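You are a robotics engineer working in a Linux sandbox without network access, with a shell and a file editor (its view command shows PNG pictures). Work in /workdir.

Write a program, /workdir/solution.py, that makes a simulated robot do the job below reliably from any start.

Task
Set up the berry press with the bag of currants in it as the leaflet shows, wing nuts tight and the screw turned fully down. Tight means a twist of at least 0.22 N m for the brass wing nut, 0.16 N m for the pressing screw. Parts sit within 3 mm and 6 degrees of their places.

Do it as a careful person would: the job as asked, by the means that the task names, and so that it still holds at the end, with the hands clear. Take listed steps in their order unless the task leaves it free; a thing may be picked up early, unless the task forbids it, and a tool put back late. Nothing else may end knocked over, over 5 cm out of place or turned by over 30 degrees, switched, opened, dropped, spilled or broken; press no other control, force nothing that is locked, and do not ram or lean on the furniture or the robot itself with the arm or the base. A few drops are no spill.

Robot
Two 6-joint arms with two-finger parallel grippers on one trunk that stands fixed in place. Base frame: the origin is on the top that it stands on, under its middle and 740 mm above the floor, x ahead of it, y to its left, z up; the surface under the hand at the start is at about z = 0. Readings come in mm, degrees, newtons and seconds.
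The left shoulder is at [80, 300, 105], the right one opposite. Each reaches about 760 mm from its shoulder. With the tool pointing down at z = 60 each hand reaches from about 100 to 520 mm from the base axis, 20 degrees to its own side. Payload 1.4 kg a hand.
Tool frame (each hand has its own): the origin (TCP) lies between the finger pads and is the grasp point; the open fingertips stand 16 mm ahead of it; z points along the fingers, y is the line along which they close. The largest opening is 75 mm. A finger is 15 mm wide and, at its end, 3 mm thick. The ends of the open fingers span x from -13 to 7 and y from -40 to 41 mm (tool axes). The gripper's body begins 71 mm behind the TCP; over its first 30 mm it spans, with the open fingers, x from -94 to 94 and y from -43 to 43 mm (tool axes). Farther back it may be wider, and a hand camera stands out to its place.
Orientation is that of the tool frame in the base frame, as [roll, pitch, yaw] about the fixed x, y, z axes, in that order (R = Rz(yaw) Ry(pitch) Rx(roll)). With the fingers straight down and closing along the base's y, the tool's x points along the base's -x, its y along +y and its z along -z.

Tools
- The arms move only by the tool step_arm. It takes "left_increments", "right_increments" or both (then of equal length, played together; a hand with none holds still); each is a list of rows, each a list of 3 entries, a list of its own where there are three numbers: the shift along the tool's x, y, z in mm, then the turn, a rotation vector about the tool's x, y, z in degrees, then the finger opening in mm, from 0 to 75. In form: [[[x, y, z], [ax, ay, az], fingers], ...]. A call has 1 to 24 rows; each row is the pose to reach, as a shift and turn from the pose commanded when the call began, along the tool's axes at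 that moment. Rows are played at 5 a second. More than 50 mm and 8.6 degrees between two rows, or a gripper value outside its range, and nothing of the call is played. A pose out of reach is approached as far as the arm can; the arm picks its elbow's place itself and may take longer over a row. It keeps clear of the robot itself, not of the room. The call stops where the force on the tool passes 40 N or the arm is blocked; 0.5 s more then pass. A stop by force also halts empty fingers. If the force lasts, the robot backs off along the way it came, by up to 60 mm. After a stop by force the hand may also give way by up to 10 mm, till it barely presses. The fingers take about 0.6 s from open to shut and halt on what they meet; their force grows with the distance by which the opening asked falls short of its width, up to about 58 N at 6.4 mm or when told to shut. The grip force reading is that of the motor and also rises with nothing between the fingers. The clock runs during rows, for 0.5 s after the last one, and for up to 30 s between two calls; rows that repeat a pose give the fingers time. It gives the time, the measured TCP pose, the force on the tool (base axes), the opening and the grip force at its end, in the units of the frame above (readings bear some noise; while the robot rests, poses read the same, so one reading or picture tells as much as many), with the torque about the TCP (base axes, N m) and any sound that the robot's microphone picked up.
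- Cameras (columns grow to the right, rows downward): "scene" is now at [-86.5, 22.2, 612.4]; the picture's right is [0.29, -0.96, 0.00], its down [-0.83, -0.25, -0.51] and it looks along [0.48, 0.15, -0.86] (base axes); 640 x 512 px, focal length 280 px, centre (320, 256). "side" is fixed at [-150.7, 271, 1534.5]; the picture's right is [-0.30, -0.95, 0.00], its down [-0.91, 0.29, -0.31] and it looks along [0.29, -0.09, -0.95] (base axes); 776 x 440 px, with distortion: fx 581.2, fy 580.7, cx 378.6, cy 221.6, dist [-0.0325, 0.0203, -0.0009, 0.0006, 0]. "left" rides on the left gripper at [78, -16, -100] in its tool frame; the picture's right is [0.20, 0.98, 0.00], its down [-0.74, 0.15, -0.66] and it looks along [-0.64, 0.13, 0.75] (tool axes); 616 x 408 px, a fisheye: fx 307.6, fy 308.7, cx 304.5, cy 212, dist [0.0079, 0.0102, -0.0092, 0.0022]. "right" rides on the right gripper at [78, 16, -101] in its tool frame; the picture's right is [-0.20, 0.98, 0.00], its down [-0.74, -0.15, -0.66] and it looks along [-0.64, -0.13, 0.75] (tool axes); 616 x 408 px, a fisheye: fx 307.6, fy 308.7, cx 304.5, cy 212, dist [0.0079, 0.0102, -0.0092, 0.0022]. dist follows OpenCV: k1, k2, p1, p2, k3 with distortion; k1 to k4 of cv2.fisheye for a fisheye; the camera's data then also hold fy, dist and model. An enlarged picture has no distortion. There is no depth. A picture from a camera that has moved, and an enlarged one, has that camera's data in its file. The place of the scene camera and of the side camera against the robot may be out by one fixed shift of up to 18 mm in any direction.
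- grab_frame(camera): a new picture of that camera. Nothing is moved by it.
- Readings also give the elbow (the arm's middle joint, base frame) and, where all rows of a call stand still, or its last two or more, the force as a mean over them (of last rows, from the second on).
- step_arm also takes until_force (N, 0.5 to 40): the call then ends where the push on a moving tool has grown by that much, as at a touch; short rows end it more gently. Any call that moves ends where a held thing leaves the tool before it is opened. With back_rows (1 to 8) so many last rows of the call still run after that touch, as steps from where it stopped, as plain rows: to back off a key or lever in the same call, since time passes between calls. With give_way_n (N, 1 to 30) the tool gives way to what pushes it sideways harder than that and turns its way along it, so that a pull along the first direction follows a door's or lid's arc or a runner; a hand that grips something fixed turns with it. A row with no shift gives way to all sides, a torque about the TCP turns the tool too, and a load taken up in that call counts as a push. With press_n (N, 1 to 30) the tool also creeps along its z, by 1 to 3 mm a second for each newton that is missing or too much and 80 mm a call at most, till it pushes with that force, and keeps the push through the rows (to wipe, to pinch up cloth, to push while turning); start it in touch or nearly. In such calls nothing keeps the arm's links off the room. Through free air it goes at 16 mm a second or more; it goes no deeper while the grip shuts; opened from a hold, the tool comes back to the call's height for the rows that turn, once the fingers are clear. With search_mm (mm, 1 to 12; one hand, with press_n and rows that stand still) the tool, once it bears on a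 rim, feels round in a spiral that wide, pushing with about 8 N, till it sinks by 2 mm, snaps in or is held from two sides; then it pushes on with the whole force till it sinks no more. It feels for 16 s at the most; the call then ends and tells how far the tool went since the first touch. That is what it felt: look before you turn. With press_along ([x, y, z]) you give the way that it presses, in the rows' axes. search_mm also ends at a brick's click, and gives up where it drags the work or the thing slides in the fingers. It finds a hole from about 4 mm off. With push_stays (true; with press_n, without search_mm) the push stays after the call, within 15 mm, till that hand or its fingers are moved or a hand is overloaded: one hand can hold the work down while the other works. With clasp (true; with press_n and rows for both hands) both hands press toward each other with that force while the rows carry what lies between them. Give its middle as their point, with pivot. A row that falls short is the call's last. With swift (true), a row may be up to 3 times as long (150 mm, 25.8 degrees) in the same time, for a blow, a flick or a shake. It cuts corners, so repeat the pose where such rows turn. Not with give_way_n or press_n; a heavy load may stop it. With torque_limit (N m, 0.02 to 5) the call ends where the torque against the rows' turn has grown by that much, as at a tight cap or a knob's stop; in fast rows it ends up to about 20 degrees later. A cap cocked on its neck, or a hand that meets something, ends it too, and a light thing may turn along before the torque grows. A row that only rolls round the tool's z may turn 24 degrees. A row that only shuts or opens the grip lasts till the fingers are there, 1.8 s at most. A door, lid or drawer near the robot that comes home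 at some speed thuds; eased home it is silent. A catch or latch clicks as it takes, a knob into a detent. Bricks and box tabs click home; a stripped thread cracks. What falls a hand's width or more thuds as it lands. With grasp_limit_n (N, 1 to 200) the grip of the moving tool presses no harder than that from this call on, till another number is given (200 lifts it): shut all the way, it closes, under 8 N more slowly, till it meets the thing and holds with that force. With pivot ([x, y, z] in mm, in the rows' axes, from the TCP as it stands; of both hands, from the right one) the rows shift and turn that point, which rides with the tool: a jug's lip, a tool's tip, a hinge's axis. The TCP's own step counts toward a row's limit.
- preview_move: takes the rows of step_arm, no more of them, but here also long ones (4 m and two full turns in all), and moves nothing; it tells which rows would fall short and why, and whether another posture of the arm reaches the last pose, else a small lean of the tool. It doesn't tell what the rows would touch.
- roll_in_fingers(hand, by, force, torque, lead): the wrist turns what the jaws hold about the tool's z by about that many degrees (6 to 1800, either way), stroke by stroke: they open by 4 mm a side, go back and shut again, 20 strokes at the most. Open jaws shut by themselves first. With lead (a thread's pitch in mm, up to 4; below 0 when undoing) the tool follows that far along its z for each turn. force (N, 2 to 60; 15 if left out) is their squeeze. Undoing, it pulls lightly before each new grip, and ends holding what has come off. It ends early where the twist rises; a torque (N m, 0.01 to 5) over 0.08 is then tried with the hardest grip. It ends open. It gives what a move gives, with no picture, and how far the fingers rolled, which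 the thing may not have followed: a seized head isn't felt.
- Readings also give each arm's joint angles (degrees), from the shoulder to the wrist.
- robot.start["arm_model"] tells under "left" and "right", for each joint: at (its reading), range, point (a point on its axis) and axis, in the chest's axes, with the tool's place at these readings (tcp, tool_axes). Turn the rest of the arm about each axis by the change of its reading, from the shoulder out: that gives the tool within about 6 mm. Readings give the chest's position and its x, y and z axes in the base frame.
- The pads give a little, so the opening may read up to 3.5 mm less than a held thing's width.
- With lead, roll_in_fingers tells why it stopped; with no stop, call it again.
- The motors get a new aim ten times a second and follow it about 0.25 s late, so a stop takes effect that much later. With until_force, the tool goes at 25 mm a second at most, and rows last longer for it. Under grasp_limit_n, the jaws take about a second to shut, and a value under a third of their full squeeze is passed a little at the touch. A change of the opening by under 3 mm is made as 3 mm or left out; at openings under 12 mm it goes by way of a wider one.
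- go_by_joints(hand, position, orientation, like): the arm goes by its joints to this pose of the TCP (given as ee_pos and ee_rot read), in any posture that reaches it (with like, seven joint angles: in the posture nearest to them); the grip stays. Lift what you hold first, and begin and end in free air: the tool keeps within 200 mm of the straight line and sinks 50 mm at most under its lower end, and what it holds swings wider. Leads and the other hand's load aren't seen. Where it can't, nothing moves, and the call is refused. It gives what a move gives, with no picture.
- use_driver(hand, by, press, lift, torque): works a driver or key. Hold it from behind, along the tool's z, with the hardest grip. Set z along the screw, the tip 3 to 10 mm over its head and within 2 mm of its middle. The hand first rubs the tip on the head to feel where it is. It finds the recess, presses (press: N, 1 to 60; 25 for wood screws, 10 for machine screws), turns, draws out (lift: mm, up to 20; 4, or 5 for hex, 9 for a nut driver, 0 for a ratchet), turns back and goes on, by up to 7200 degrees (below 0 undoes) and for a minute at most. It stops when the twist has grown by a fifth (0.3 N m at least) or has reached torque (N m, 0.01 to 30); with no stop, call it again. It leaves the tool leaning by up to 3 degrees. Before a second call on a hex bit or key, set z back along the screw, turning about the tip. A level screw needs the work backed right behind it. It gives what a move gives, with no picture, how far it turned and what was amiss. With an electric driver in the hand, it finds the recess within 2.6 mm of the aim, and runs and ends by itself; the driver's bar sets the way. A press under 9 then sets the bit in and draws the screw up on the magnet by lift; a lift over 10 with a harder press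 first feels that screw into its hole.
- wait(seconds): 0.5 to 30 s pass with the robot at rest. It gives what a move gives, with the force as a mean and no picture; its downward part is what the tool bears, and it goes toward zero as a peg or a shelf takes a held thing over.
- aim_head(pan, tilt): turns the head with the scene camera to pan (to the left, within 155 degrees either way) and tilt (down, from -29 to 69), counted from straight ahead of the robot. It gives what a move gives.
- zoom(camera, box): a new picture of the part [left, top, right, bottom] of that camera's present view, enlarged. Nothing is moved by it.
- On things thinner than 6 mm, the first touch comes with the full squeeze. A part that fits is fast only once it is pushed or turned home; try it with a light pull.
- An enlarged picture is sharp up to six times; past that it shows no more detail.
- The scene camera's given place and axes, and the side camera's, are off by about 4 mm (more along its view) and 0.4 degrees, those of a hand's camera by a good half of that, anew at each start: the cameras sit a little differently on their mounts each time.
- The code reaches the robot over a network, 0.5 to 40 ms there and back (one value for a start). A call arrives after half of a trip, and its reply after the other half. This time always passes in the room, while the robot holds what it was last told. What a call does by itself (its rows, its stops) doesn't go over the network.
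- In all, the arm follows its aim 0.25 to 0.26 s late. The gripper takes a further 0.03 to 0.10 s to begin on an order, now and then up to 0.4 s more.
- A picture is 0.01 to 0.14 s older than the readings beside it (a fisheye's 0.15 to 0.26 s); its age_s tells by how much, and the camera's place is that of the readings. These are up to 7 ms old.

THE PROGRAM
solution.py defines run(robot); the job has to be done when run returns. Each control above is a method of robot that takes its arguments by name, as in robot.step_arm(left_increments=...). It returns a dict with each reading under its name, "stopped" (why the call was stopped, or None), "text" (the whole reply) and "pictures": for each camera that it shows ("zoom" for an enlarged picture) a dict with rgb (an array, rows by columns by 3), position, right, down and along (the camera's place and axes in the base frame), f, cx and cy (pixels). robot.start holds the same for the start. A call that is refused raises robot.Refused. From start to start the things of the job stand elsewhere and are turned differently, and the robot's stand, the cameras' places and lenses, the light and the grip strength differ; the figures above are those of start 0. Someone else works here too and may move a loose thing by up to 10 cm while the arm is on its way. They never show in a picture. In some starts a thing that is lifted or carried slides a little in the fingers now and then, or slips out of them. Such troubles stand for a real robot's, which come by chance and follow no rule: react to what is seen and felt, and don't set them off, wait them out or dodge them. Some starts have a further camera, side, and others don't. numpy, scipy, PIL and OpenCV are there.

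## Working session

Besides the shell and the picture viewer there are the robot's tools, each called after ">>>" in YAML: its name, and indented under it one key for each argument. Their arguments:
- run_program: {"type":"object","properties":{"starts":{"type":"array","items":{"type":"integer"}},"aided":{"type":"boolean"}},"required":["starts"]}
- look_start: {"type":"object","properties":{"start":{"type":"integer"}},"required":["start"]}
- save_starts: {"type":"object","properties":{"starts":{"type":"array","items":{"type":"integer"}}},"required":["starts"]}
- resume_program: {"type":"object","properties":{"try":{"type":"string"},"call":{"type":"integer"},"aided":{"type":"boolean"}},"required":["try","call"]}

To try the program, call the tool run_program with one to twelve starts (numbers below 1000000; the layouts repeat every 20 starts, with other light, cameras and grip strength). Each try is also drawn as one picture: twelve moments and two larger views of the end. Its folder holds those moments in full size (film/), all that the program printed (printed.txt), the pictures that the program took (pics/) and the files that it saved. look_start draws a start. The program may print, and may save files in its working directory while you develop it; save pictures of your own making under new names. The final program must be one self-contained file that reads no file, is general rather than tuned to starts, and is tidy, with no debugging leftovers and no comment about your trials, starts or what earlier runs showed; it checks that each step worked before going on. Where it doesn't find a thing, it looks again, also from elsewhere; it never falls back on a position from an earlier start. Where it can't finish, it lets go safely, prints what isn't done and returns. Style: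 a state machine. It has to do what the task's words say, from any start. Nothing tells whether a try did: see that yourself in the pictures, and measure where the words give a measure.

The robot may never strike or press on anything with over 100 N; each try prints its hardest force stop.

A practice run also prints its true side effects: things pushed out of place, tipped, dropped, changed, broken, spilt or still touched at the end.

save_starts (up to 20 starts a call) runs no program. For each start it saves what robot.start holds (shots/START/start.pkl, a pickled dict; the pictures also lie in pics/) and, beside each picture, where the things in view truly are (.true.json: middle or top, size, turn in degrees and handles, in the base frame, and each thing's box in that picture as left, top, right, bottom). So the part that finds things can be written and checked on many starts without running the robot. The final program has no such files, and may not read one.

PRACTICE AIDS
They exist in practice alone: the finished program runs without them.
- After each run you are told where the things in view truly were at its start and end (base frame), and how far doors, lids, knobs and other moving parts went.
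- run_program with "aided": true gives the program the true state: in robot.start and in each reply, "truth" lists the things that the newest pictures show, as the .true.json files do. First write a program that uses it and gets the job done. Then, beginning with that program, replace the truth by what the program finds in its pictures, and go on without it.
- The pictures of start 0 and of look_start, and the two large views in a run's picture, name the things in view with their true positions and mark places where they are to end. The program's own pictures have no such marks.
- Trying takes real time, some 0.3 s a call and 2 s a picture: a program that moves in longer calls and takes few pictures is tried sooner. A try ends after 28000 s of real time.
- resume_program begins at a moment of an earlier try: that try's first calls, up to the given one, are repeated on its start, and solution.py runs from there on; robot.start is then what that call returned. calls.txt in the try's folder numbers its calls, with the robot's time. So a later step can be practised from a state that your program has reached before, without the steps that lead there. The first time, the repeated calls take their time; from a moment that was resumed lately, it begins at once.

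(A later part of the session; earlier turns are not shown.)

```bash
cd /workdir/dev; cat src/i_job.py
```

```text
# ---------------------------------------------------------------------------------- the job

SLIP = np.array([1.5, 0.2, 1.5, 0.5, 3, 0.5])
SETTLING = np.array([1.5, 1.5, 2, 1, 1, 1])
PLACE_SHIFT, PLACE_TURN, LUG_MISS = 2.4, 4.5, 1.7
STRAY, HINDRANCE = 6, 16
NUT_TWIST, SCREW_TWIST = 0.36, 0.3
MOST_ATTEMPTS, MOST_TROUBLES, MOST_CORRECTIONS = 30, 9, 2
WRISTS = ((0, 0), (40, 70), (-40, 70), (-40, -70), (40, -70))
SET_DOWN = (Stop(25), Stop(1, 2.5))
CORRECTION = (Stop(1), Stop(0.8, 0.9, guided=False))


class Job:
    """The state machine. Each state is a method that returns the next one."""

    def __init__(self, robot):
        self.belief = Belief()
        self.rig = Rig(robot, self.belief)
        self.eyes = Eyes(self.rig)
        self.done = {}
        self.attempts, self.troubles, self.corrections = Counter(), Counter(), Counter()
        self.name = self.move = self.way = self.hand = self.turning = self.held_gap = None
        self.banned = []

    @property
    def step(self):
        return next((step for step in STEPS if step.title not in self.done), None)

    @property
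    def kind(self):
        return self.name.split()[0]

    @property
    def title(self):
        return self.step.title if self.step else "end"

    def run(self):
        state = self.begin
        while state:
            if state in (self.plan, self.hunt):
                self.attempts[self.title] += 1
                if self.attempts[self.title] > MOST_ATTEMPTS:
                    state = self.give_up
            try:
                state = state()
            except Trouble as trouble:
                state = self.react(state, trouble)

    def react(self, state, trouble):
        print(f"{self.title}: {trouble}")
        self.troubles[self.title] += 1
        if state == self.finish:
            return self.report
        if state == self.give_up or self.step is None:
            return self.finish
        if self.troubles[self.title] > MOST_TROUBLES:
            return self.give_up
        return self.recover if "press" in self.belief.places else self.survey

    # ---- finding things

    def begin(self):
        for hand in SIDE:
            self.rig.travel(hand, [self.belief.joints[hand] - (0, 30, 0, 0, 0, 0), park_joints(hand)], [ROW_SHIFT] * 2)
        return self.survey

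    def survey(self):
        self.eyes.survey()
        if "press" not in self.belief.places or not self.eyes.glance("press"):
            raise Trouble("the press is not to be seen")
        return self.calibrate

    def calibrate(self):
        """Learn each arm's errors by looking at the press in different postures."""
        for hand, wrist in itertools.product(SIDE, WRISTS):
            if picture := self.look_from(hand, self.belief.middle("press"), 270, wrist):
                self.eyes.measure(picture, "press")
        return self.sweep

    def sweep(self):
        """Look with the hands' cameras for whatever the head has not found."""
        for hand, (x, y) in itertools.product(reversed(SIDE), SWEEP):
            point = np.array([x, y * SIDE[hand], 0])
            if self.belief.missing and (picture := self.look_from(hand, point, 330)):
                self.eyes.take_stock(picture, point)
                self.eyes.identify_missing([self.eyes.top_view(picture, point, 170)])
        return self.plan

    def hunt(self):
        """The part is not where it was thought to be. It may have fallen into its place, or gone with the holder."""
        if self.belief.places[self.name].parent == "holder":
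            self.name = "holder"
        over_seat = norm((inv(self.step.seat) @ self.belief.relative(self.name, "press"))[:2, 3]) < 40
        self.belief.forget(self.name)
        return self.audit if over_seat and self.seek_seated() else self.search

    def search(self):
        """Look for the missing part: from several sides where it was last seen, then farther and farther off."""
        centre = self.belief.last_seen.get(self.name, self.belief.middle("press")) * (1, 1, 0)
        near, far = hands_near(centre)
        lookouts = [(near, centre, WRISTS[0]), ("scene", centre, None), (near, centre, WRISTS[1]),
                    (near, centre, WRISTS[3]), (far, centre, WRISTS[0])]
        lookouts += sorted([("scene", np.array([x, y, 0]), None) for x, y in TILES]
                           + [(hand, np.array([x, y * SIDE[hand], 0]), WRISTS[0]) for hand in SIDE for x, y in SWEEP],
                           key=lambda lookout: norm(lookout[1] - centre))
        for camera, point, wrist in lookouts:
            if camera == "scene":
                self.park()
            picture = self.look_from(camera, point, 330, wrist) if wrist else self.rig.close_up(point + (0, 0, 20), 250)
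            if picture:
                self.eyes.take_stock(picture, point)
                if self.name in self.belief.places or self.eyes.discover(self.name, picture, point):
                    self.eyes.identify_missing([self.eyes.top_view(picture, point, 180)])
                    if self.confirm():
                        return self.audit
                    self.belief.forget(self.name)
        self.belief.last_seen[self.name] = centre
        raise Trouble(f"the {self.kind} is not to be seen")

    def confirm(self):
        """Look closely, from two sides, at the part that seems to be found. Says if it is."""
        name, seen = self.name, []
        for hand, wrist in itertools.product(hands_near(self.belief.middle(name)), (WRISTS[2], WRISTS[4], WRISTS[0])):
            if sum(seen) < 2 and len(seen) < 3 and (picture := self.look_from(hand, self.belief.middle(name), 250, wrist)):
                matched = self.eyes.follow(picture, name, None, LEANING / 3 if any(seen) else LEANING)
                matched = self.eyes.mistaken(picture, name, fallen=True) or matched
                seen.append(matched and self.eyes.tint(picture, name) > LEAST_TINT)
        return sum(seen) >= min(len(seen), 2) and Surroundings(self.belief, name).support(self.belief.pose(name), 8)

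    def audit(self):
        """The part is found. See if it is in its place, and if the halves that no pin holds yet have kept theirs."""
        if self.nearly_seated(self.name) and not self.step.travel:
            self.done[self.title] = self.name
        titles = [title for title in BASKET if title in self.done and "front pin" not in self.done]
        picture = titles and self.overlook(self.belief.middle("press"))
        for title in titles:
            if not self.watch(picture, self.done[title]):
                self.name = self.done.pop(title)
                return self.hunt
        return self.plan

    def look_from(self, hand, point, distance, wrist=WRISTS[0]):
        """A picture of a point from above, between a hand's open fingers. None if the hand can't get there."""
        joints = viewpoint(self.belief, hand, point, distance, wrist)
        if joints is None:
            return None
        self.take_hand(hand)
        self.rig.go(hand, joints, above_all=True)
        if self.rig.asked_gap[hand] < WIDE_OPEN:
            self.rig.grip(hand, WIDE_OPEN)
        return self.rig.picture(hand)

    def overlook(self, point):
        """A picture from above of a point of the press."""
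        point = (*point[:2], max(point[2] + 20, 120))
        picture = self.look_from(self.hand, point, 230) or self.look_from(other_hand(self.hand), point, 230)
        return picture or self.rig.picture(self.hand)

    def seek_seated(self):
        """Look from above for the part in its place. Says if it is there."""
        picture = self.overlook((self.anchor() @ self.step.seat)[:3, 3])
        self.eyes.measure(picture, "press")
        yaws = np.arange(0, 180, 30) if kind_of(self.name).period == 180 else [0]
        heights = np.arange(PIN_SHAFT // 4 * 4 * (self.kind == "pin"), -self.step.travel - 2, -4)
        return self.find_seated(picture, heights, yaws, FAIR_MATCH)

    def take_hand(self, hand):
        """Work with this hand from now on, the other being out of the way."""
        self.rig.park(other_hand(hand))
        self.hand = hand

    def park(self):
        for hand in SIDE:
            self.rig.park(hand)

    # ---- choosing a move

    def misfit(self, title):
        """The motion, in the press's axes, from a step's nearest seat to where its part is."""
        seats, pose = next(step.seats for step in STEPS if step.title == title), self.belief.relative(self.done[title], "press")
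        return pose @ inv(seats[abs(wrap(yaw_of(seats) - yaw_of(pose))).argmin()])

    def anchor(self, guided=True):
        """The axes in which the present step's seat is given: the press's, moved along with the guides."""
        pivot = shift(*self.step.seat[:3, 3])
        errors = [untwist(inv(pivot) @ self.misfit(guide) @ pivot) for guide in self.step.guides if guided]
        error = twist(np.mean(errors or [np.zeros(6)], 0) * self.step.shares)
        return self.belief.pose("press") @ pivot @ error @ inv(pivot)

    def target(self, stop):
        """The pose of the part at a stop of its way."""
        base = self.anchor(stop.guided or self.step.title == "right half") if self.move.final else HERE
        return base @ stop.offset @ self.move.seat

    def nearly_seated(self, name):
        """Whether a part is so near the present step's seat that it only has to be set right."""
        step, pose = self.step, inv(self.step.seat) @ self.belief.relative(name, "press")
        return (name.startswith(step.kind) and -step.travel - 6 < pose[2, 3] < step.way[1].up
                and norm(pose[:2, 3]) < (30 if step.kind == "half" else 9)
                and tilt_of(pose) < (2.5 if step.kind in ("grid", "half") else 15)
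                and (step.kind != "half" or abs(yaw_of(pose)) < 45))

    def plan(self):
        self.review()
        step = self.step
        if step is None:
            return self.finish
        names = [name for name in PARTS if name.startswith(step.kind) and name not in self.done.values()]
        known = [name for name in names if name in self.belief.places]
        if not known:
            self.name = "holder" if "holder" in self.belief.missing else names[0]
            return self.search
        seated = [name for name in known if self.nearly_seated(name)]
        if seated and step.travel:
            self.name = seated[0]
            return self.prepare_nut if step.kind == "nut" else self.prepare_screw
        self.way = CORRECTION if seated else step.way
        seats = self.anchor() @ step.seats
        if seated:
            turned = abs(wrap(yaw_of(seats) - yaw_of(self.belief.pose(seated[0]))))
            seats = seats[turned <= max(turned.min(), 20)]
        offsets = self.anchor() @ np.array([stop.offset for stop in self.way]) @ inv(self.anchor())
        for slack in (0,) if seated else (0, 4, 8):
            moves = {name: plan_move(self.belief, name, offsets @ seats[:, None], bool(seated), self.banned, slack)
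                     for name in seated or known}
            if any(moves.values()):
                break
        else:
            if seated and self.corrections[step.title]:
                self.done[step.title] = seated[0]
                return self.plan
            self.name = known[self.attempts[step.title] % len(known)]
            return self.shove
        self.name, self.move = min(((name, move) for name, move in moves.items() if move), key=lambda pair: pair[1].cost)
        if self.move.final:
            self.move.seat = inv(self.way[-1].offset) @ inv(self.anchor()) @ self.move.seat
        else:
            self.way = SET_DOWN
        place = self.belief.places[self.name]
        place.remainder = place.remainder @ self.move.symmetry
        self.take_hand(self.move.hand)
        return self.approach

    def shove(self):
        """No hand can take the part as it lies. Push it to where there is more room."""
        found = self.belief.places[self.name].parent == "table" and plan_shove(self.belief, self.name)
        if not found:
            raise Trouble(f"no hand can take the {self.kind} to its place")
        hand, tools = found
        self.take_hand(hand)
        self.rig.asked_gap[hand] = 0
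        self.rig.go(hand, self.belief.joints_for(hand, tools[0]))
        if self.look_at_pick(1):
            self.rig.glide(hand, tools[2], 40)
            self.rig.line(hand, self.rig.readings_for(hand, tools[3:]), 25, until_force=HINDRANCE)
            pushed = (self.belief.pose(hand) - tools[2])[:3, 3] * (1, 1, 0)
            self.rig.line(hand, shift(*-12 * pushed / (norm(pushed) + 1)) @ shift(z=[0, 45]) @ self.rig.read[hand], 40)
            self.belief.put(self.name, "table", shift(*pushed) @ self.belief.pose(self.name), LEANING)
        return self.hunt

    # ---- picking up

    def grasping(self, distance=0):
        return back_off(self.belief.pose(self.name) @ self.move.grasp.tool, distance, self.move.grasp.rise)

    def look_at_pick(self, doubt=0, picture=None):
        """Measure the part that is about to be taken, and what it stands in. Says if it was seen."""
        picture = picture or self.rig.picture(self.hand)
        parent = self.belief.places[self.name].parent
        if parent != "table":
            seen = self.eyes.measure(picture, parent, on_top(doubt, doubt) * (parent == "holder"))
            return self.eyes.measure(picture, self.name) or (seen and parent == "press")
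        return self.eyes.follow(picture, self.name, on_top(doubt, doubt), LEANING)

    def approach(self):
        self.rig.asked_gap[self.hand] = self.move.grasp.opening
        self.rig.go(self.hand, self.belief.joints_for(self.hand, self.grasping(HOVER)))
        picture = self.rig.picture(self.hand)
        if not self.look_at_pick(3, picture):
            return self.hunt
        if self.belief.places[self.name].parent == "table" and self.eyes.mistaken(picture, self.name):
            raise Trouble(f"the {self.kind} is turned otherwise than it seemed")
        return self.grasp

    def grasp(self):
        hand, grasp = self.hand, self.move.grasp
        self.rig.glide(hand, self.grasping(18), 40)
        if not self.look_at_pick(0.5):
            return self.hunt
        for _ in range(4):
            self.rig.glide(hand, self.grasping(), 30)
            self.look_at_pick()
            miss = norm(self.grasping()[:3, 3] - self.belief.pose(hand)[:3, 3])
            if miss < 1.5:
                break
        if miss > STRAY:
            raise Trouble(f"the {hand} hand does not get to the {self.kind}")
        gap = self.rig.grip(hand, 0, 3, grasp_limit_n=kind_of(self.name).squeeze)
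        if not grasp.width - 4.5 < gap < grasp.width + 3.5:
            raise Trouble(f"the fingers shut to {gap:.0f} mm, not on the {self.kind}")
        self.belief.hand_on(self.name, hand, inv(grasp.tool), (1, 0, 1, 0, 1, grasp.round), (0.5, 0.3, 0.5, 1, 1, 1),
                            inv(grasp.tool) @ grasp.frame)
        if self.way is CORRECTION:
            self.look(SLIP)
< truncated lines 308-361 >
.... Says if it got there."""
        for deeper in (0, 2.5, 5):
            if self.miss(stop)[1] > min(deeper, 2.5):
                aim = self.rig.readings_for(self.hand, self.placing(stop, stop.beyond + deeper))
                self.rig.line(self.hand, aim, stop.speed, until_force=stop.force)
                self.look(SLIP / 3)
        if self.miss(stop)[1] > 2.5 and self.troubles[self.title] % 2:
            self.rig.feel(self.hand)
            self.look(SLIP)
        sideways, upward = self.miss(stop)
        return sideways < STRAY and upward <= 2.5

    def carry(self):
        self.rig.go(self.hand, self.belief.joints_for(self.hand, self.placing(self.way[0])))
        if not self.look(SLIP):
            raise Trouble(f"the {self.kind} is not to be seen in the fingers")
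        return self.fit

    def fit(self):
        if self.move.final and self.way is not CORRECTION and self.lug_gap() > 2 * LUG_MISS:
            return self.set_aside
        self.held_gap, trail = self.rig.gap[self.hand], []
        for stop in self.way[1:]:
            trail.append(self.rig.read[self.hand])
            if not (self.steer(stop) if stop.tolerance else self.push(stop)):
                self.rig.line(self.hand, [self.rig.read[self.hand], *trail[::-1]], 40)
                raise Trouble(f"the {self.kind} does not go into its place")
        return self.release

    def release(self):
        hand, grasp = self.hand, self.move.grasp
        self.rig.relax(hand)
        self.rig.grip(hand, grasp.opening)
        self.belief.hand_on(self.name, "press" if self.move.final else "table", self.move.seat, ON_TOP, SETTLING)
        self.rig.glide(hand, back_off(self.belief.pose(hand), HOVER, grasp.rise))
        if self.move.final:
            return self.check
        return self.plan if self.look_at_pick() else self.hunt

    # ---- checking

    def astray(self, step, name):
        """How far a part is from its place, as a share of what is put up with."""
        kind = kind_of(name)
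        pose = inv(shift(z=-step.travel) @ step.seat) @ self.belief.relative(name, "press")
        turned = wrap(yaw_of(pose), kind.period) if kind.period and not step.travel else 0
        middle = kind.shape.centre * (1 if step.kind == "half" else (0, 0, 1))
        shifted = (apply(pose, [middle])[0] - middle) * (1, 1, 0.7)
        return max(norm(shifted) / PLACE_SHIFT, np.hypot(turned, tilt_of(pose)) / PLACE_TURN)

    def lugs(self):
        """For both halves, how far the lugs that still have to be pinned are from their places."""
        lugs = np.outer((1,) if "front pin" in self.done else (1, -1), (LUG_SPACING, 0, 0)) + (0, 0, HALF_SEAT + TOP_LUG)
        return np.array([apply(self.misfit(title), lugs) - lugs for title in BASKET])[..., :2]

    def lug_gap(self):
        return norm(np.subtract(*self.lugs())).max() if self.step and self.step.kind == "pin" else 0

    def review(self):
        """Take up again a step whose part is not quite in its place, while it can still be got at."""
        count = len(self.done)
        if any(step.title not in self.done for step in STEPS[:count]):
            return
        steps = [step for k, step in enumerate(STEPS[:count])
                 if k == count - 1 or step.kind == "pin" or step.kind == "half" and STEPS[count - 1].title == "back pin"]
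        faults = [step.title for step in steps if not step.travel and self.astray(step, self.done[step.title]) > 1]
        if self.lug_gap() > LUG_MISS:
            faults = [BASKET[k] for k in np.argsort(-norm(self.lugs()).max(1))] + faults
        for title in faults:
            if self.corrections[title] < MOST_CORRECTIONS:
                self.corrections[title] += 1
                del self.done[title]
                return

    def inspect(self, picture):
        """Measure the press, the basket and the present part. Says if that was seen."""
        self.eyes.measure(picture, "press")
        for name in self.done.values():
            if name.startswith(("half", "pin")):
                self.watch(picture, name)
        return self.eyes.follow(picture, self.name, None, (2, 2, 8, 3, 3, 3))

    def check(self):
        """See that the part has come to rest in its place, and that those before it have kept theirs."""
        seen = self.inspect(self.rig.picture(self.hand))
        if self.kind == "pin":
            seen = self.inspect(self.overlook(self.belief.middle("press"))) or seen
        if not seen:
            return self.hunt
        if not self.step.travel:
            self.done[self.title] = self.name
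        return self.plan

    # ---- turning the nuts

    def height_left(self):
        return self.belief.relative(self.name, "press")[2, 3] - self.step.seat[2, 3] + self.step.travel

    def turned(self, degrees, pitch, doubt):
        """Note that the threaded part has been turned clockwise."""
        place = self.belief.places[self.name]
        place.remainder = place.remainder @ shift(z=-pitch * degrees / 360) @ turn(Z, -degrees)
        self.belief.loosen(self.name, (0.03, 0.03, 0.05 + pitch / 20, 0.05, 0.05, doubt))

    def find_seated(self, picture, heights, yaws, least=GOOD_MATCH):
        """Look for the part in its place, at these heights and turns from its seat. Says if it is there."""
        poses = inv(self.belief.pose("press")) @ self.anchor() @ self.step.seat @ shift(z=heights)[:, None] @ turn(Z, yaws)
        sigmas = (0.5, 0.5, 1.5, 0.8, 0.8, 12) if self.step.travel else (2.5, 2.5, 2, 2, 2, 12 * bool(kind_of(self.name).period))
        return self.eyes.choose(picture, self.name, "press", poses.reshape(-1, 4, 4), sigmas, least)

    def look_at_thread(self, afresh=False):
        picture = self.rig.picture(self.hand)
        self.eyes.measure(picture, "press")
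        if afresh or not self.eyes.follow(picture, self.name, None, (0.5, 0.5, 2, 0.5, 0.5, 25)):
            yaws = yaw_of(self.belief.relative(self.name, "press")) + np.arange(0, 180, 30)
            if not self.find_seated(picture, [self.height_left() - self.step.travel], yaws):
                raise Trouble(f"the {self.kind} is not to be seen on its thread")

    def around(self, bearings, up=0):
        """The readings for the turning tool at bearings about the threaded part."""
        centre = shift(*self.belief.pose(self.name)[:3, 3])
        return self.rig.readings_for(self.hand, self.turning.tools(centre @ shift(z=up), bearings))

    def bearing(self):
        return self.turning.bearing(self.belief.pose(self.name), self.belief.pose(self.hand))

    def resistance(self):
        """The torque about the threaded part's axis that the tool meets in turning clockwise."""
        lever = (self.belief.pose(self.hand)[:3, 3] - self.belief.pose(self.name)[:3, 3]) / 1000
        return self.rig.reply[self.hand + "_moment"][2] + np.cross(lever, self.rig.force(self.hand))[2]

    def enter(self, bearing, gap):
        """Bring the turning tool down beside the threaded part."""
        self.take_hand(self.turning.hand)
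        self.rig.grip(self.hand, gap, grasp_limit_n=10)
        self.rig.go(self.hand, solve(shoulder(self.hand), self.around(bearing, ENTRY_HEIGHT)))
        self.look_at_thread(afresh=True)
        self.rig.line(self.hand, self.around(bearing), 40)
        self.rig.settle(self.hand)
        self.look_at_thread()

    def leave(self):
        """Let go of the threaded part, and count it as done if it is down."""
        self.rig.nudge(self.hand, (0, 0, ENTRY_HEIGHT), 40)
        self.look_at_thread()
        if self.height_left() > 2.5:
            raise Trouble(f"the {self.kind} is stuck {self.height_left():.0f} mm above its seat")
        if self.kind == "screw":
            self.inspect(self.overlook(self.belief.middle("press")))
        self.done[self.title] = self.name
        return self.plan

    def prepare_nut(self):
        self.turning = plan_strokes(self.belief, self.name, self.height_left())
        self.enter(self.turning.entry, NUT_OPENING)
        return self.wind

    def swing(self, end, stride, sink=0, **options):
        start = self.bearing()
        shares = np.r_[np.linspace(0, 1, int(abs(end - start) / stride) + 2)[1:], 1]
        return self.rig.play(self.hand, self.around(start + shares * (end - start), -sink * shares), **options)

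    def wind(self):
        """One stroke: take the nut by its hub or across its wings, and swing round it."""
        hand, turning = self.hand, self.turning
        if len(turning.drags) > MOST_STROKES:
            raise Trouble("the nut turns without getting tight")
        bearings = np.arange(turning.first, turning.last, -2)
        skews = abs(wrap(bearings - yaw_of(self.belief.pose(self.name)), 180))
        start = bearings[np.argmax((skews < 18) | (skews > 82))]
        self.swing(start, 7.5)
        self.rig.settle(hand)
        self.rig.grip(hand, 0, grasp_limit_n=60)
        start, slow = self.bearing(), self.height_left() < 1.3
        stopped = self.swing(turning.last, 2.5 if slow else 7.5, NUT_PITCH * (start - turning.last) / 360, torque_limit=0.2)
        tight = stopped and self.height_left() < 3 and self.tighten_nut()
        if not stopped:
            turning.drags.append(self.resistance())
        self.turned(start - self.bearing(), NUT_PITCH, 5)
        self.rig.grip(hand, NUT_OPENING)
        if tight:
            self.swing(turning.entry, 7.5)
            return self.leave
        turning.drags += [0.1] * bool(stopped)
        self.look_at_thread()
        return self.wind

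    def tighten_nut(self):
        """Twist on in small steps till the nut is tight. Says if it is."""
        needed, pivot = NUT_TWIST + self.turning.drag, shift(*self.belief.pose(self.name)[:3, 3] - self.rig.offset(self.hand))
        for _ in range(14):
            if self.resistance() > needed or self.bearing() < self.turning.last - 3:
                break
            if self.rig.line(self.hand, pivot @ turn(Z, -1.5) @ inv(pivot) @ self.rig.aim[self.hand], 20):
                break
        tight = self.resistance() > needed
        self.rig.line(self.hand, self.rig.read[self.hand], 20)
        return tight

    # ---- turning the screw

    def bar(self):
        """The bearing of that end of the screw's bar which is pushed away from the robot."""
        return self.turning.entry + wrap(yaw_of(self.belief.pose(self.name)) - self.turning.entry, 180)

    def prepare_screw(self):
        self.turning = plan_stirring(self.belief, self.name, self.height_left())
        self.enter(self.bar() + 55, 0)
        return self.stir

    def follow_bar(self):
        """Note how far the fingers have pushed the bar on."""
        ahead = wrap(yaw_of(self.belief.pose(self.name)) - self.bearing() + BAR_LEAD - 30, 180) + 30
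        self.turned(max(ahead, 0), SCREW_PITCH, 4)

    def stir(self):
        """Push the screw's bar round with the shut fingers, till it holds them back."""
        turning, bearing = self.turning, self.bearing()
        for _ in range(3):
            if len(turning.drags) > MOST_STIRS:
                raise Trouble("the screw turns without getting tight")
            angles = np.linspace(0, 40 if self.height_left() < 2.5 else 60, 4)[1:]
            stopped = self.rig.play(self.hand, self.around(bearing - angles, -SCREW_PITCH * angles / 360))
            bearing -= angles[-1]
            self.follow_bar()
            if stopped or wrap(self.bearing() - bearing) > 28:
                return self.tighten_screw
            turning.drags.append(self.resistance())
        self.look_at_thread()
        return self.stir

    def tighten_screw(self):
        """Push the bar on, away from the robot, where the fingers can't ride up on it, till the screw is tight."""
        hand = self.hand
        self.rig.line(hand, self.around(self.bearing() + 25), 40)
        self.look_at_thread()
        if abs(wrap(self.bar() + 45 - self.bearing())) > 90:
            self.rig.nudge(hand, (0, 0, ENTRY_HEIGHT), 40)
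            self.enter(self.bar() + 45, 0)
        start, needed = self.bar(), SCREW_TWIST + self.turning.drag
        self.rig.line(hand, self.around(start + np.array([BAR_LEAD, 5])), 30)
        for _ in range(14):
            tangent = -turn(Z, self.bearing() - BAR_LEAD)[:3, 1]
            if self.resistance() > needed or wrap(start - self.bearing()) > 15 or self.rig.nudge(hand, 3.5 * tangent):
                break
        tight = self.resistance() > needed
        self.follow_bar()
        self.rig.line(hand, self.around(self.bearing() + 25), 40)
        if tight:
            return self.leave
        self.turning.drags += [self.turning.drag] * 5
        self.look_at_thread()
        return self.stir

    # ---- when something has gone wrong, and at the end

    def recover(self):
        hand = self.hand
        if hand and self.belief.held_by(hand):
            if not self.gripping():
                self.rig.pause(1)
                return self.hunt
            if not self.look(SLIP):
                grasp = self.move.grasp
                self.belief.put(self.name, hand, inv(grasp.tool), 2 * SLIP, inv(grasp.tool) @ grasp.frame)
                self.look(SLIP)
            if self.way is CORRECTION:
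                return self.release
            self.rig.nudge(hand, (0, 0, 15))
            return self.set_aside if self.troubles[self.title] % 3 == 0 else self.carry
        if hand and not self.rig.parked(hand):
            self.rig.relax(hand)
            self.rig.grip(hand, min(self.rig.gap[hand] + 20, WIDE_OPEN))
            self.rig.nudge(hand, (0, 0, 15))
        if self.name in self.belief.places and self.name not in self.done.values():
            if self.move:
                self.banned.append((self.move.hand, self.move.grasp))
            self.park()
            if not self.eyes.glance(self.name, on_top(3, 10)):
                return self.hunt
        return self.plan

    def set_aside(self):
        """Put the held part down on the table, to take it afresh."""
        self.banned.append((self.hand, self.move.grasp))
        move = plan_rest(self.belief, self.name, self.hand, self.move.grasp)
        if move:
            self.move, self.way = move, SET_DOWN
        return self.carry

    def give_up(self):
        if self.hand and self.belief.held_by(self.hand) and self.gripping():
            self.set_aside()
            self.carry()
            self.fit()
            self.release()
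        return self.finish

    def finish(self):
        for hand in SIDE:
            if self.belief.held_by(hand):
                self.rig.grip(hand, WIDE_OPEN)
                del self.belief.places[self.belief.held_by(hand)]
        self.park()
        return self.report

    def report(self):
        undone = [step.title for step in STEPS
                  if step.title not in self.done or self.astray(step, self.done[step.title]) > 3 / PLACE_SHIFT]
        print("Not done: " + ", ".join(undone) if undone else "The press is set up.")


def run(robot):
    Job(robot).run()
```

```bash
cd /workdir/dev; sed -n 305,365p src/i_job.py; cat src/g_eyes.py
```

```text
                            inv(grasp.tool) @ grasp.frame)
        if self.way is CORRECTION:
            self.look(SLIP)
            return self.fit
        self.rig.nudge(hand, (0, 0, self.move.lift), 50)
        self.look(SLIP)
        return self.carry

    # ---- putting down

    def gripping(self):
        return self.rig.gap[self.hand] > min(self.move.grasp.width - 4, 5)

    def watch(self, picture, name):
        """Measure a part that has been put in its place. A half is light, and a touch may swing it."""
        return self.eyes.follow(picture, name, on_top(0.3, 0.2), on_top(1, 1) * (4 if "half" in name else 1))

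    def look(self, doubt):
        """Measure the held part in the fingers, and what it goes to."""
        if not self.gripping():
            raise Trouble(f"the {self.kind} has slipped out of the fingers")
        picture = self.rig.picture(self.hand)
        if self.move.final and norm(self.belief.relative(self.name, "press")[:2, 3]) < 130:
            self.eyes.measure(picture, "press")
            for guide in self.step.guides:
                self.watch(picture, self.done[guide])
        return self.eyes.follow(picture, self.name, doubt, 4 * SLIP)

    def placing(self, stop, deeper=0):
        return shift(z=-deeper) @ self.target(stop) @ self.belief.relative(self.hand, self.name)

    def miss(self, stop):
        """How far the foot of the part is from a stop: sideways, and its highest point upward."""
        kind = kind_of(self.name)
        foot = kind.shape.corners[kind.shape.corners[:, 2] < 1]
        misses = apply(self.belief.pose(self.name), foot) - apply(self.target(stop), foot)
        return norm(misses[:, :2]).max() if kind.period else norm(misses[:, :2].mean(0)), misses[:, 2].mean()

    def hindered(self):
        """Whether the held part has run into something, which pushes on the tool or prises the fingers apart."""
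        return norm(self.rig.force(self.hand)) > HINDRANCE or self.rig.gap[self.hand] > self.held_gap + 1.5

    def steer(self, stop):
        """Bring the held part to a stop, looking and correcting. Says if it got there."""
        for attempt in range(10):
            self.rig.glide(self.hand, self.placing(stop), 30, stop.hop)
            if not self.look(SLIP / 4):
                return False
            sideways, upward = self.miss(stop)
            if max(sideways, abs(upward) / 2) < stop.tolerance * (1 + 0.08 * attempt):
                return True
            if self.hindered() or attempt and sideways > 1.5 * STRAY:
                break
        return stop is self.way[-1] and sideways < STRAY and upward < 2.5

    def push(self, stop):
        """Lower the held part to a stop, along whatever guides it. Says if it got there."""
        for deeper in (0, 2.5, 5):
            if self.miss(stop)[1] > min(deeper, 2.5):
                aim = self.rig.readings_for(self.hand, self.placing(stop, stop.beyond + deeper))
                self.rig.line(self.hand, aim, stop.speed, until_force=stop.force)


# ---------------------------------------------------------------------------------- seeing

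GOOD_MATCH, FAIR_MATCH, SURE_MATCH, CONVINCING = 0.42, 0.5, 0.55, 0.68
LIKELY, LEAST_TINT = 0.3, 0.25
HEAD_PLAY = 3
LEANING = np.array([3, 3, 3, 6, 6, 6])
LEDGES = (0, 10, 40, 105, 127)
TILES = tuple((x, y) for y in range(600, -601, -300) for x in (190, 490))
SWEEP = ((450, 180), (480, 450), (330, 680), (100, 600), (250, 420), (150, 150))


def model_noise(shape, pose):
    """The covariance of a body's twist that the flaws of its model leave, most along the line of sight."""
    sight = shape.centre - inv(pose)[:3, 3]
    noise = np.diag([0.2 ** 2] * 3 + [np.degrees(0.15 / shape.radius) ** 2] * 3)
    noise[:3, :3] += np.outer(sight, sight) * (0.15 / shape.radius) ** 2
    lever = np.eye(6)
    lever[:3, 3:] = np.radians(np.cross(np.eye(3), shape.centre))
    return lever @ noise @ lever.T


def on_top(spread, turned):
    """The sigmas of a thing that can slide on what it stands on."""
    return np.array([spread, spread, 0, 0, 0, turned])


@dataclass
class Guess:
    """Where a picture suggests that a thing lies: flat on the table, or leaning on something."""
    score: float
    pose: np.ndarray
    picture: Picture
    leaning: bool = False
    quality: float = 0


def best_of(guesses, count, possible, least=LIKELY):
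    """So many of the guesses with the highest scores, among those whose poses are possible."""
    ranked = sorted((guess for guess in guesses if guess.score > least), key=lambda guess: -guess.score)
    return list(itertools.islice((guess for guess in ranked if possible(guess.pose)), count))


class Eyes:
    """Finds and measures things in pictures, and tells the belief."""

    def __init__(self, rig):
        self.rig, self.belief = rig, rig.belief

    def cover(self, picture, but=()):
        """A test for points, in the camera's axes, that the robot or a thing hides."""
        eye = inv(self.belief.eye(picture))
        bodies = [(kind_of(name).shape, eye @ self.belief.pose(name)) for name in self.belief.places if name not in but]
        bodies += [(gripper_shape(round(self.rig.gap[hand])), eye @ self.belief.pose(hand)) for hand in SIDE]
        bodies.append((MAST, eye))
        centres, radii = [], []
        for hand in SIDE:
            points, sizes = balls_at(hand, 0, self.belief.frames(hand))
            thick = sizes > (40 if hand == picture.camera else 14.5)
            centres.append(apply(eye, points[thick]))
            radii.append(sizes[thick])
        return lambda points: hidden(points, bodies) | behind_balls(points, np.vstack(centres), np.concatenate(radii))

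    def match(self, picture, name):
        """The best fit of a thing near where it is expected, with what the filter needs to use it."""
        pose, slopes = self.belief.linearise(
            lambda state: inv(self.belief.eye(picture, state)) @ self.belief.pose(name, state))
        shape = kind_of(name).shape
        noise = model_noise(shape, pose)
        covariance = slopes @ self.belief.covariance @ slopes.T + noise
        found = Fit(picture, shape, pose, covariance, self.cover(picture, [name])).best()
        if found and not kind_of(name).period:
            found.information[5] = found.information[:, 5] = 0
        return found, pose, slopes, noise

    def tint(self, picture, name):
        """How much of its colour a thing shows where it is thought to be; NaN if too little of it is in view."""
        kind = kind_of(name)
        surface = kind.shape.cloud(kind.shape.radius / 12)
        points = apply(inv(self.belief.eye(picture)) @ self.belief.pose(name), surface)
        pixels = picture.project(points)
        seen = picture.shows(pixels) & ~self.cover(picture)(points)
        if seen.sum() < 8:
            return np.nan
        columns, rows = pixels[seen].round().astype(int).T
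        return picture.colours[kind.colours(surface[seen]), rows, columns].mean() if kind.colour else 1

    def absorb(self, found, pose, slopes, noise):
        noise = noise + np.linalg.inv(found.information + 1e-4 * np.eye(6))
        self.belief.observe(slopes, untwist(inv(pose) @ found.pose), noise)

    def measure(self, picture, name, doubt=None, least=GOOD_MATCH):
        """Refine a thing's place from a picture. With doubt, it may have moved that much. Says if it was seen."""
        before = self.belief.covariance.copy()
        if doubt is not None:
            self.belief.loosen(name, doubt)
        match = self.match(picture, name)
        if match[0] is None or match[0].quality < least * kind_of(name).clarity:
            self.belief.covariance = before
            return False
        self.absorb(*match)
        return True

    def follow(self, picture, name, doubt, most):
        """Measure a thing that has moved little, as a rule, but may have moved more."""
        clarity = kind_of(name).clarity
        before, matches = self.belief.covariance.copy(), []
        for sigmas, handicap in ((np.zeros(6) if doubt is None else doubt, 0), (most, 0.06)):
            self.belief.loosen(name, sigmas)
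            match = self.match(picture, name)
            quality = match[0].quality - handicap if match[0] else 0
            matches.append((quality, sigmas, match))
            self.belief.covariance = before.copy()
            if quality > 0.62 * clarity:
                break
        quality, sigmas, match = max(matches, key=lambda entry: entry[0])
        if quality < GOOD_MATCH * clarity:
            return False
        self.belief.loosen(name, sigmas)
        self.absorb(*match)
        return True

    def mistaken(self, picture, name, fallen=False):
        """Turn a thing to that one of its likenesses which the picture bears out best. Says if it was wrong."""
        kind, place, before = kind_of(name), self.belief.places[name], self.belief.covariance.copy()
        remainder, turns = place.remainder, list(turn(Z, kind.likenesses))
        if fallen and kind is KINDS["half"]:
            turns.append(shift(z=HALF_HEIGHT) @ turn(X, 180))
        self.belief.loosen(name, on_top(1.5, 6))

        def quality(other):
            place.remainder = remainder @ other
            found = self.match(picture, name)[0]
            return found.quality - 0.02 * (other is not HERE) if found else 0

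        best = max([HERE, *turns], key=quality) if turns else HERE
        place.remainder = remainder @ best
        if best is HERE:
            self.belief.covariance = before
        else:
            self.measure(picture, name)
        return best is not HERE

    def glance(self, name, doubt=None, least=GOOD_MATCH):
        """Measure a thing in a close-up of the scene camera."""
        picture = self.rig.close_up(self.belief.middle(name), kind_of(name).shape.radius + 25)
        return self.measure(picture, name, doubt, least)

    def top_view(self, picture, centre, reach, margin=180, but=()):
        return TopView(picture, self.belief.eye(picture), self.cover(picture, but), centre, reach, margin)

    def suppose(self, name, guess):
        """Put a thing where it is guessed to be, and fit it to the picture."""
        self.belief.put(name, "table", guess.pose, LEANING if guess.leaning else on_top(5, 5))
        sight = self.belief.middle(name) - self.belief.eye(guess.picture)[:3, 3]
        self.belief.loosen_along(name, 12 * guess.leaning * sight / norm(sight))
        return self.match(guess.picture, name)

    def sift(self, name, guesses):
        """Those guesses that their pictures bear out."""
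        for guess in guesses:
            found = self.suppose(name, guess)[0]
            guess.quality = found.quality / kind_of(name).clarity - 0.04 * guess.leaning if found else 0
            del self.belief.places[name]
        return [guess for guess in guesses if guess.quality >= SURE_MATCH]

    def adopt(self, name, guesses):
        """Place a thing by the best of the guesses. Says if there is any."""
        if not guesses:
            return False
        guess = max(guesses, key=lambda guess: guess.score + guess.quality)
        match, picture = self.suppose(name, guess), guess.picture
        self.belief.loosen(name, on_top(40, 20))
        self.absorb(*match)
        self.mistaken(picture, name)
        self.belief.loosen(name, on_top(HEAD_PLAY, 1) * (picture.camera == "scene"))
        if name == "holder":
            self.look_into_holder(picture if picture.camera != "scene" else
                                  self.rig.close_up(self.belief.middle(name) + (0, 0, 20), 100))
        return True

    def identify(self, name, views):
        """Find a missing thing that lies in its usual way on the table."""
        kind, others = kind_of(name), Surroundings(self.belief, name)
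        guesses = [Guess(score, pose, view.picture) for view in views
                   for score, pose in view.search(kind, kind.lying(kind.rests[0]))]
        guesses = self.sift(name, best_of(guesses, 5, others.admit))
        if self.adopt(name, [guess for guess in guesses if guess.quality * kind.clarity >= SURE_MATCH]):
            for view in views:
                body = (kind.shape, inv(self.belief.eye(view.picture)) @ self.belief.pose(name))
                view.hide(lambda points: hidden(points, [body]))

    def discover(self, name, picture, point):
        """Look round a point for a missing thing, however it lies and whatever it lies on. Says if it was found."""
        kind, others = kind_of(name), Surroundings(self.belief, name)
        unlike = [other for other in self.belief.places if other == "press" or not kind.looks_like(kind_of(other))]
        view = self.top_view(picture, point, 180, but=unlike if kind.colour else ())

        def stable(pose):
            return others.support(pose, 14)

        guesses = best_of([Guess(score, pose, picture, level > 0) for rest, level in itertools.product(kind.rests, LEDGES)
                           for score, pose in view.search(kind, kind.lying(rest, level))], 20, stable, 0.6 * LIKELY)
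        likely = best_of(guesses, 6, stable)
        good = self.sift(name, likely + [replace(guess, leaning=True) for guess in likely if not guess.leaning])
        if name != "holder" and all(guess.quality < CONVINCING for guess in good):
            spots = []
            for guess in guesses:
                spot = apply(guess.pose, [kind.shape.centre])[0]
                if len(spots) < 2 and all(norm(view.seen_at(spot, 0) - view.seen_at(other, 0)) > 40 for other, _ in spots):
                    spots.append((spot, apply(guess.pose, kind.shape.corners)[:, 2].min()))
            leaning = [Guess(*view.search_cell(kind, kind.lying(attitude, level), spot, 24)[0], picture, True)
                       for spot, level in spots for attitude in kind.attitudes]
            good += self.sift(name, best_of(leaning, 8, stable))
        return self.adopt(name, good)

    def identify_missing(self, views):
        for name in THINGS:
            if name in self.belief.missing and ("holder" in self.belief.places or not name.startswith("pin")):
                self.identify(name, views)

    def take_stock(self, picture, point):
        """Measure the loose things round a point, forget those that have plainly gone, and look into the holder."""
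        for name in THINGS[1:]:
            place = self.belief.places.get(name)
            if place and place.parent == "table" and norm(self.belief.middle(name) - point) < 250:
                if not self.measure(picture, name, on_top(2, 2), SURE_MATCH) and self.tint(picture, name) < LEAST_TINT / 2:
                    self.belief.forget(name)
                elif name == "holder":
                    self.look_into_holder(picture)

    def choose(self, picture, name, parent, poses, sigmas, least=SURE_MATCH):
        """Place a thing at that one of the poses on its parent which the picture bears out best. Says if any is."""
        def quality(pose):
            self.belief.put(name, parent, pose, sigmas)
            found = self.match(picture, name)[0]
            return found.quality if found else 0

        self.belief.put(name, parent, max(poses, key=quality) if len(poses) > 1 else poses[0], sigmas)
        if not self.measure(picture, name, least=least) or self.tint(picture, name) < LEAST_TINT:
            del self.belief.places[name]
        return name in self.belief.places

    def look_into_holder(self, picture):
        """Find the pins in their holes, and the screw if it stands in its own."""
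        if not self.measure(picture, "holder", on_top(1, 1)):
            return
        pins = [name for name in self.belief.missing if name.startswith("pin")]
        taken = [self.belief.relative(name, "holder") for name in self.belief.places if name.startswith("pin")]
        for hole in PIN_HOLES:
            if pins and all(norm(pose[:2, 3] - hole[:2, 3]) > 10 for pose in taken):
                if self.choose(picture, pins[0], "holder", [hole], (0.6, 0.6, 0.3, 1.5, 1.5, 0), GOOD_MATCH):
                    pins.pop(0)
        if "screw" in self.belief.missing:
            self.choose(picture, "screw", "holder", SCREW_HOLE @ turn(Z, np.arange(0, 180, 30)), (0.7, 0.7, 0.3, 1.5, 1.5, 12), 0.65)

    def survey(self):
        """Set the scene camera right by the arms' feet, then find the things on the table."""
        for hand in SIDE:
            self.belief.put("foot " + hand, "table", shift(*shoulder(hand)[:2, 3]), np.zeros(6))
            self.glance("foot " + hand)
        views = [self.top_view(self.rig.close_up((700, y, 60), 420), (800, y), 300, 500) for y in (-300, 300)]
        for name in ("leaflet", "basin"):
            if name not in self.belief.places:
                self.identify(name, views)
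        self.identify_missing([self.top_view(self.rig.close_up((*tile, 20), 230), tile, 150) for tile in TILES])
```

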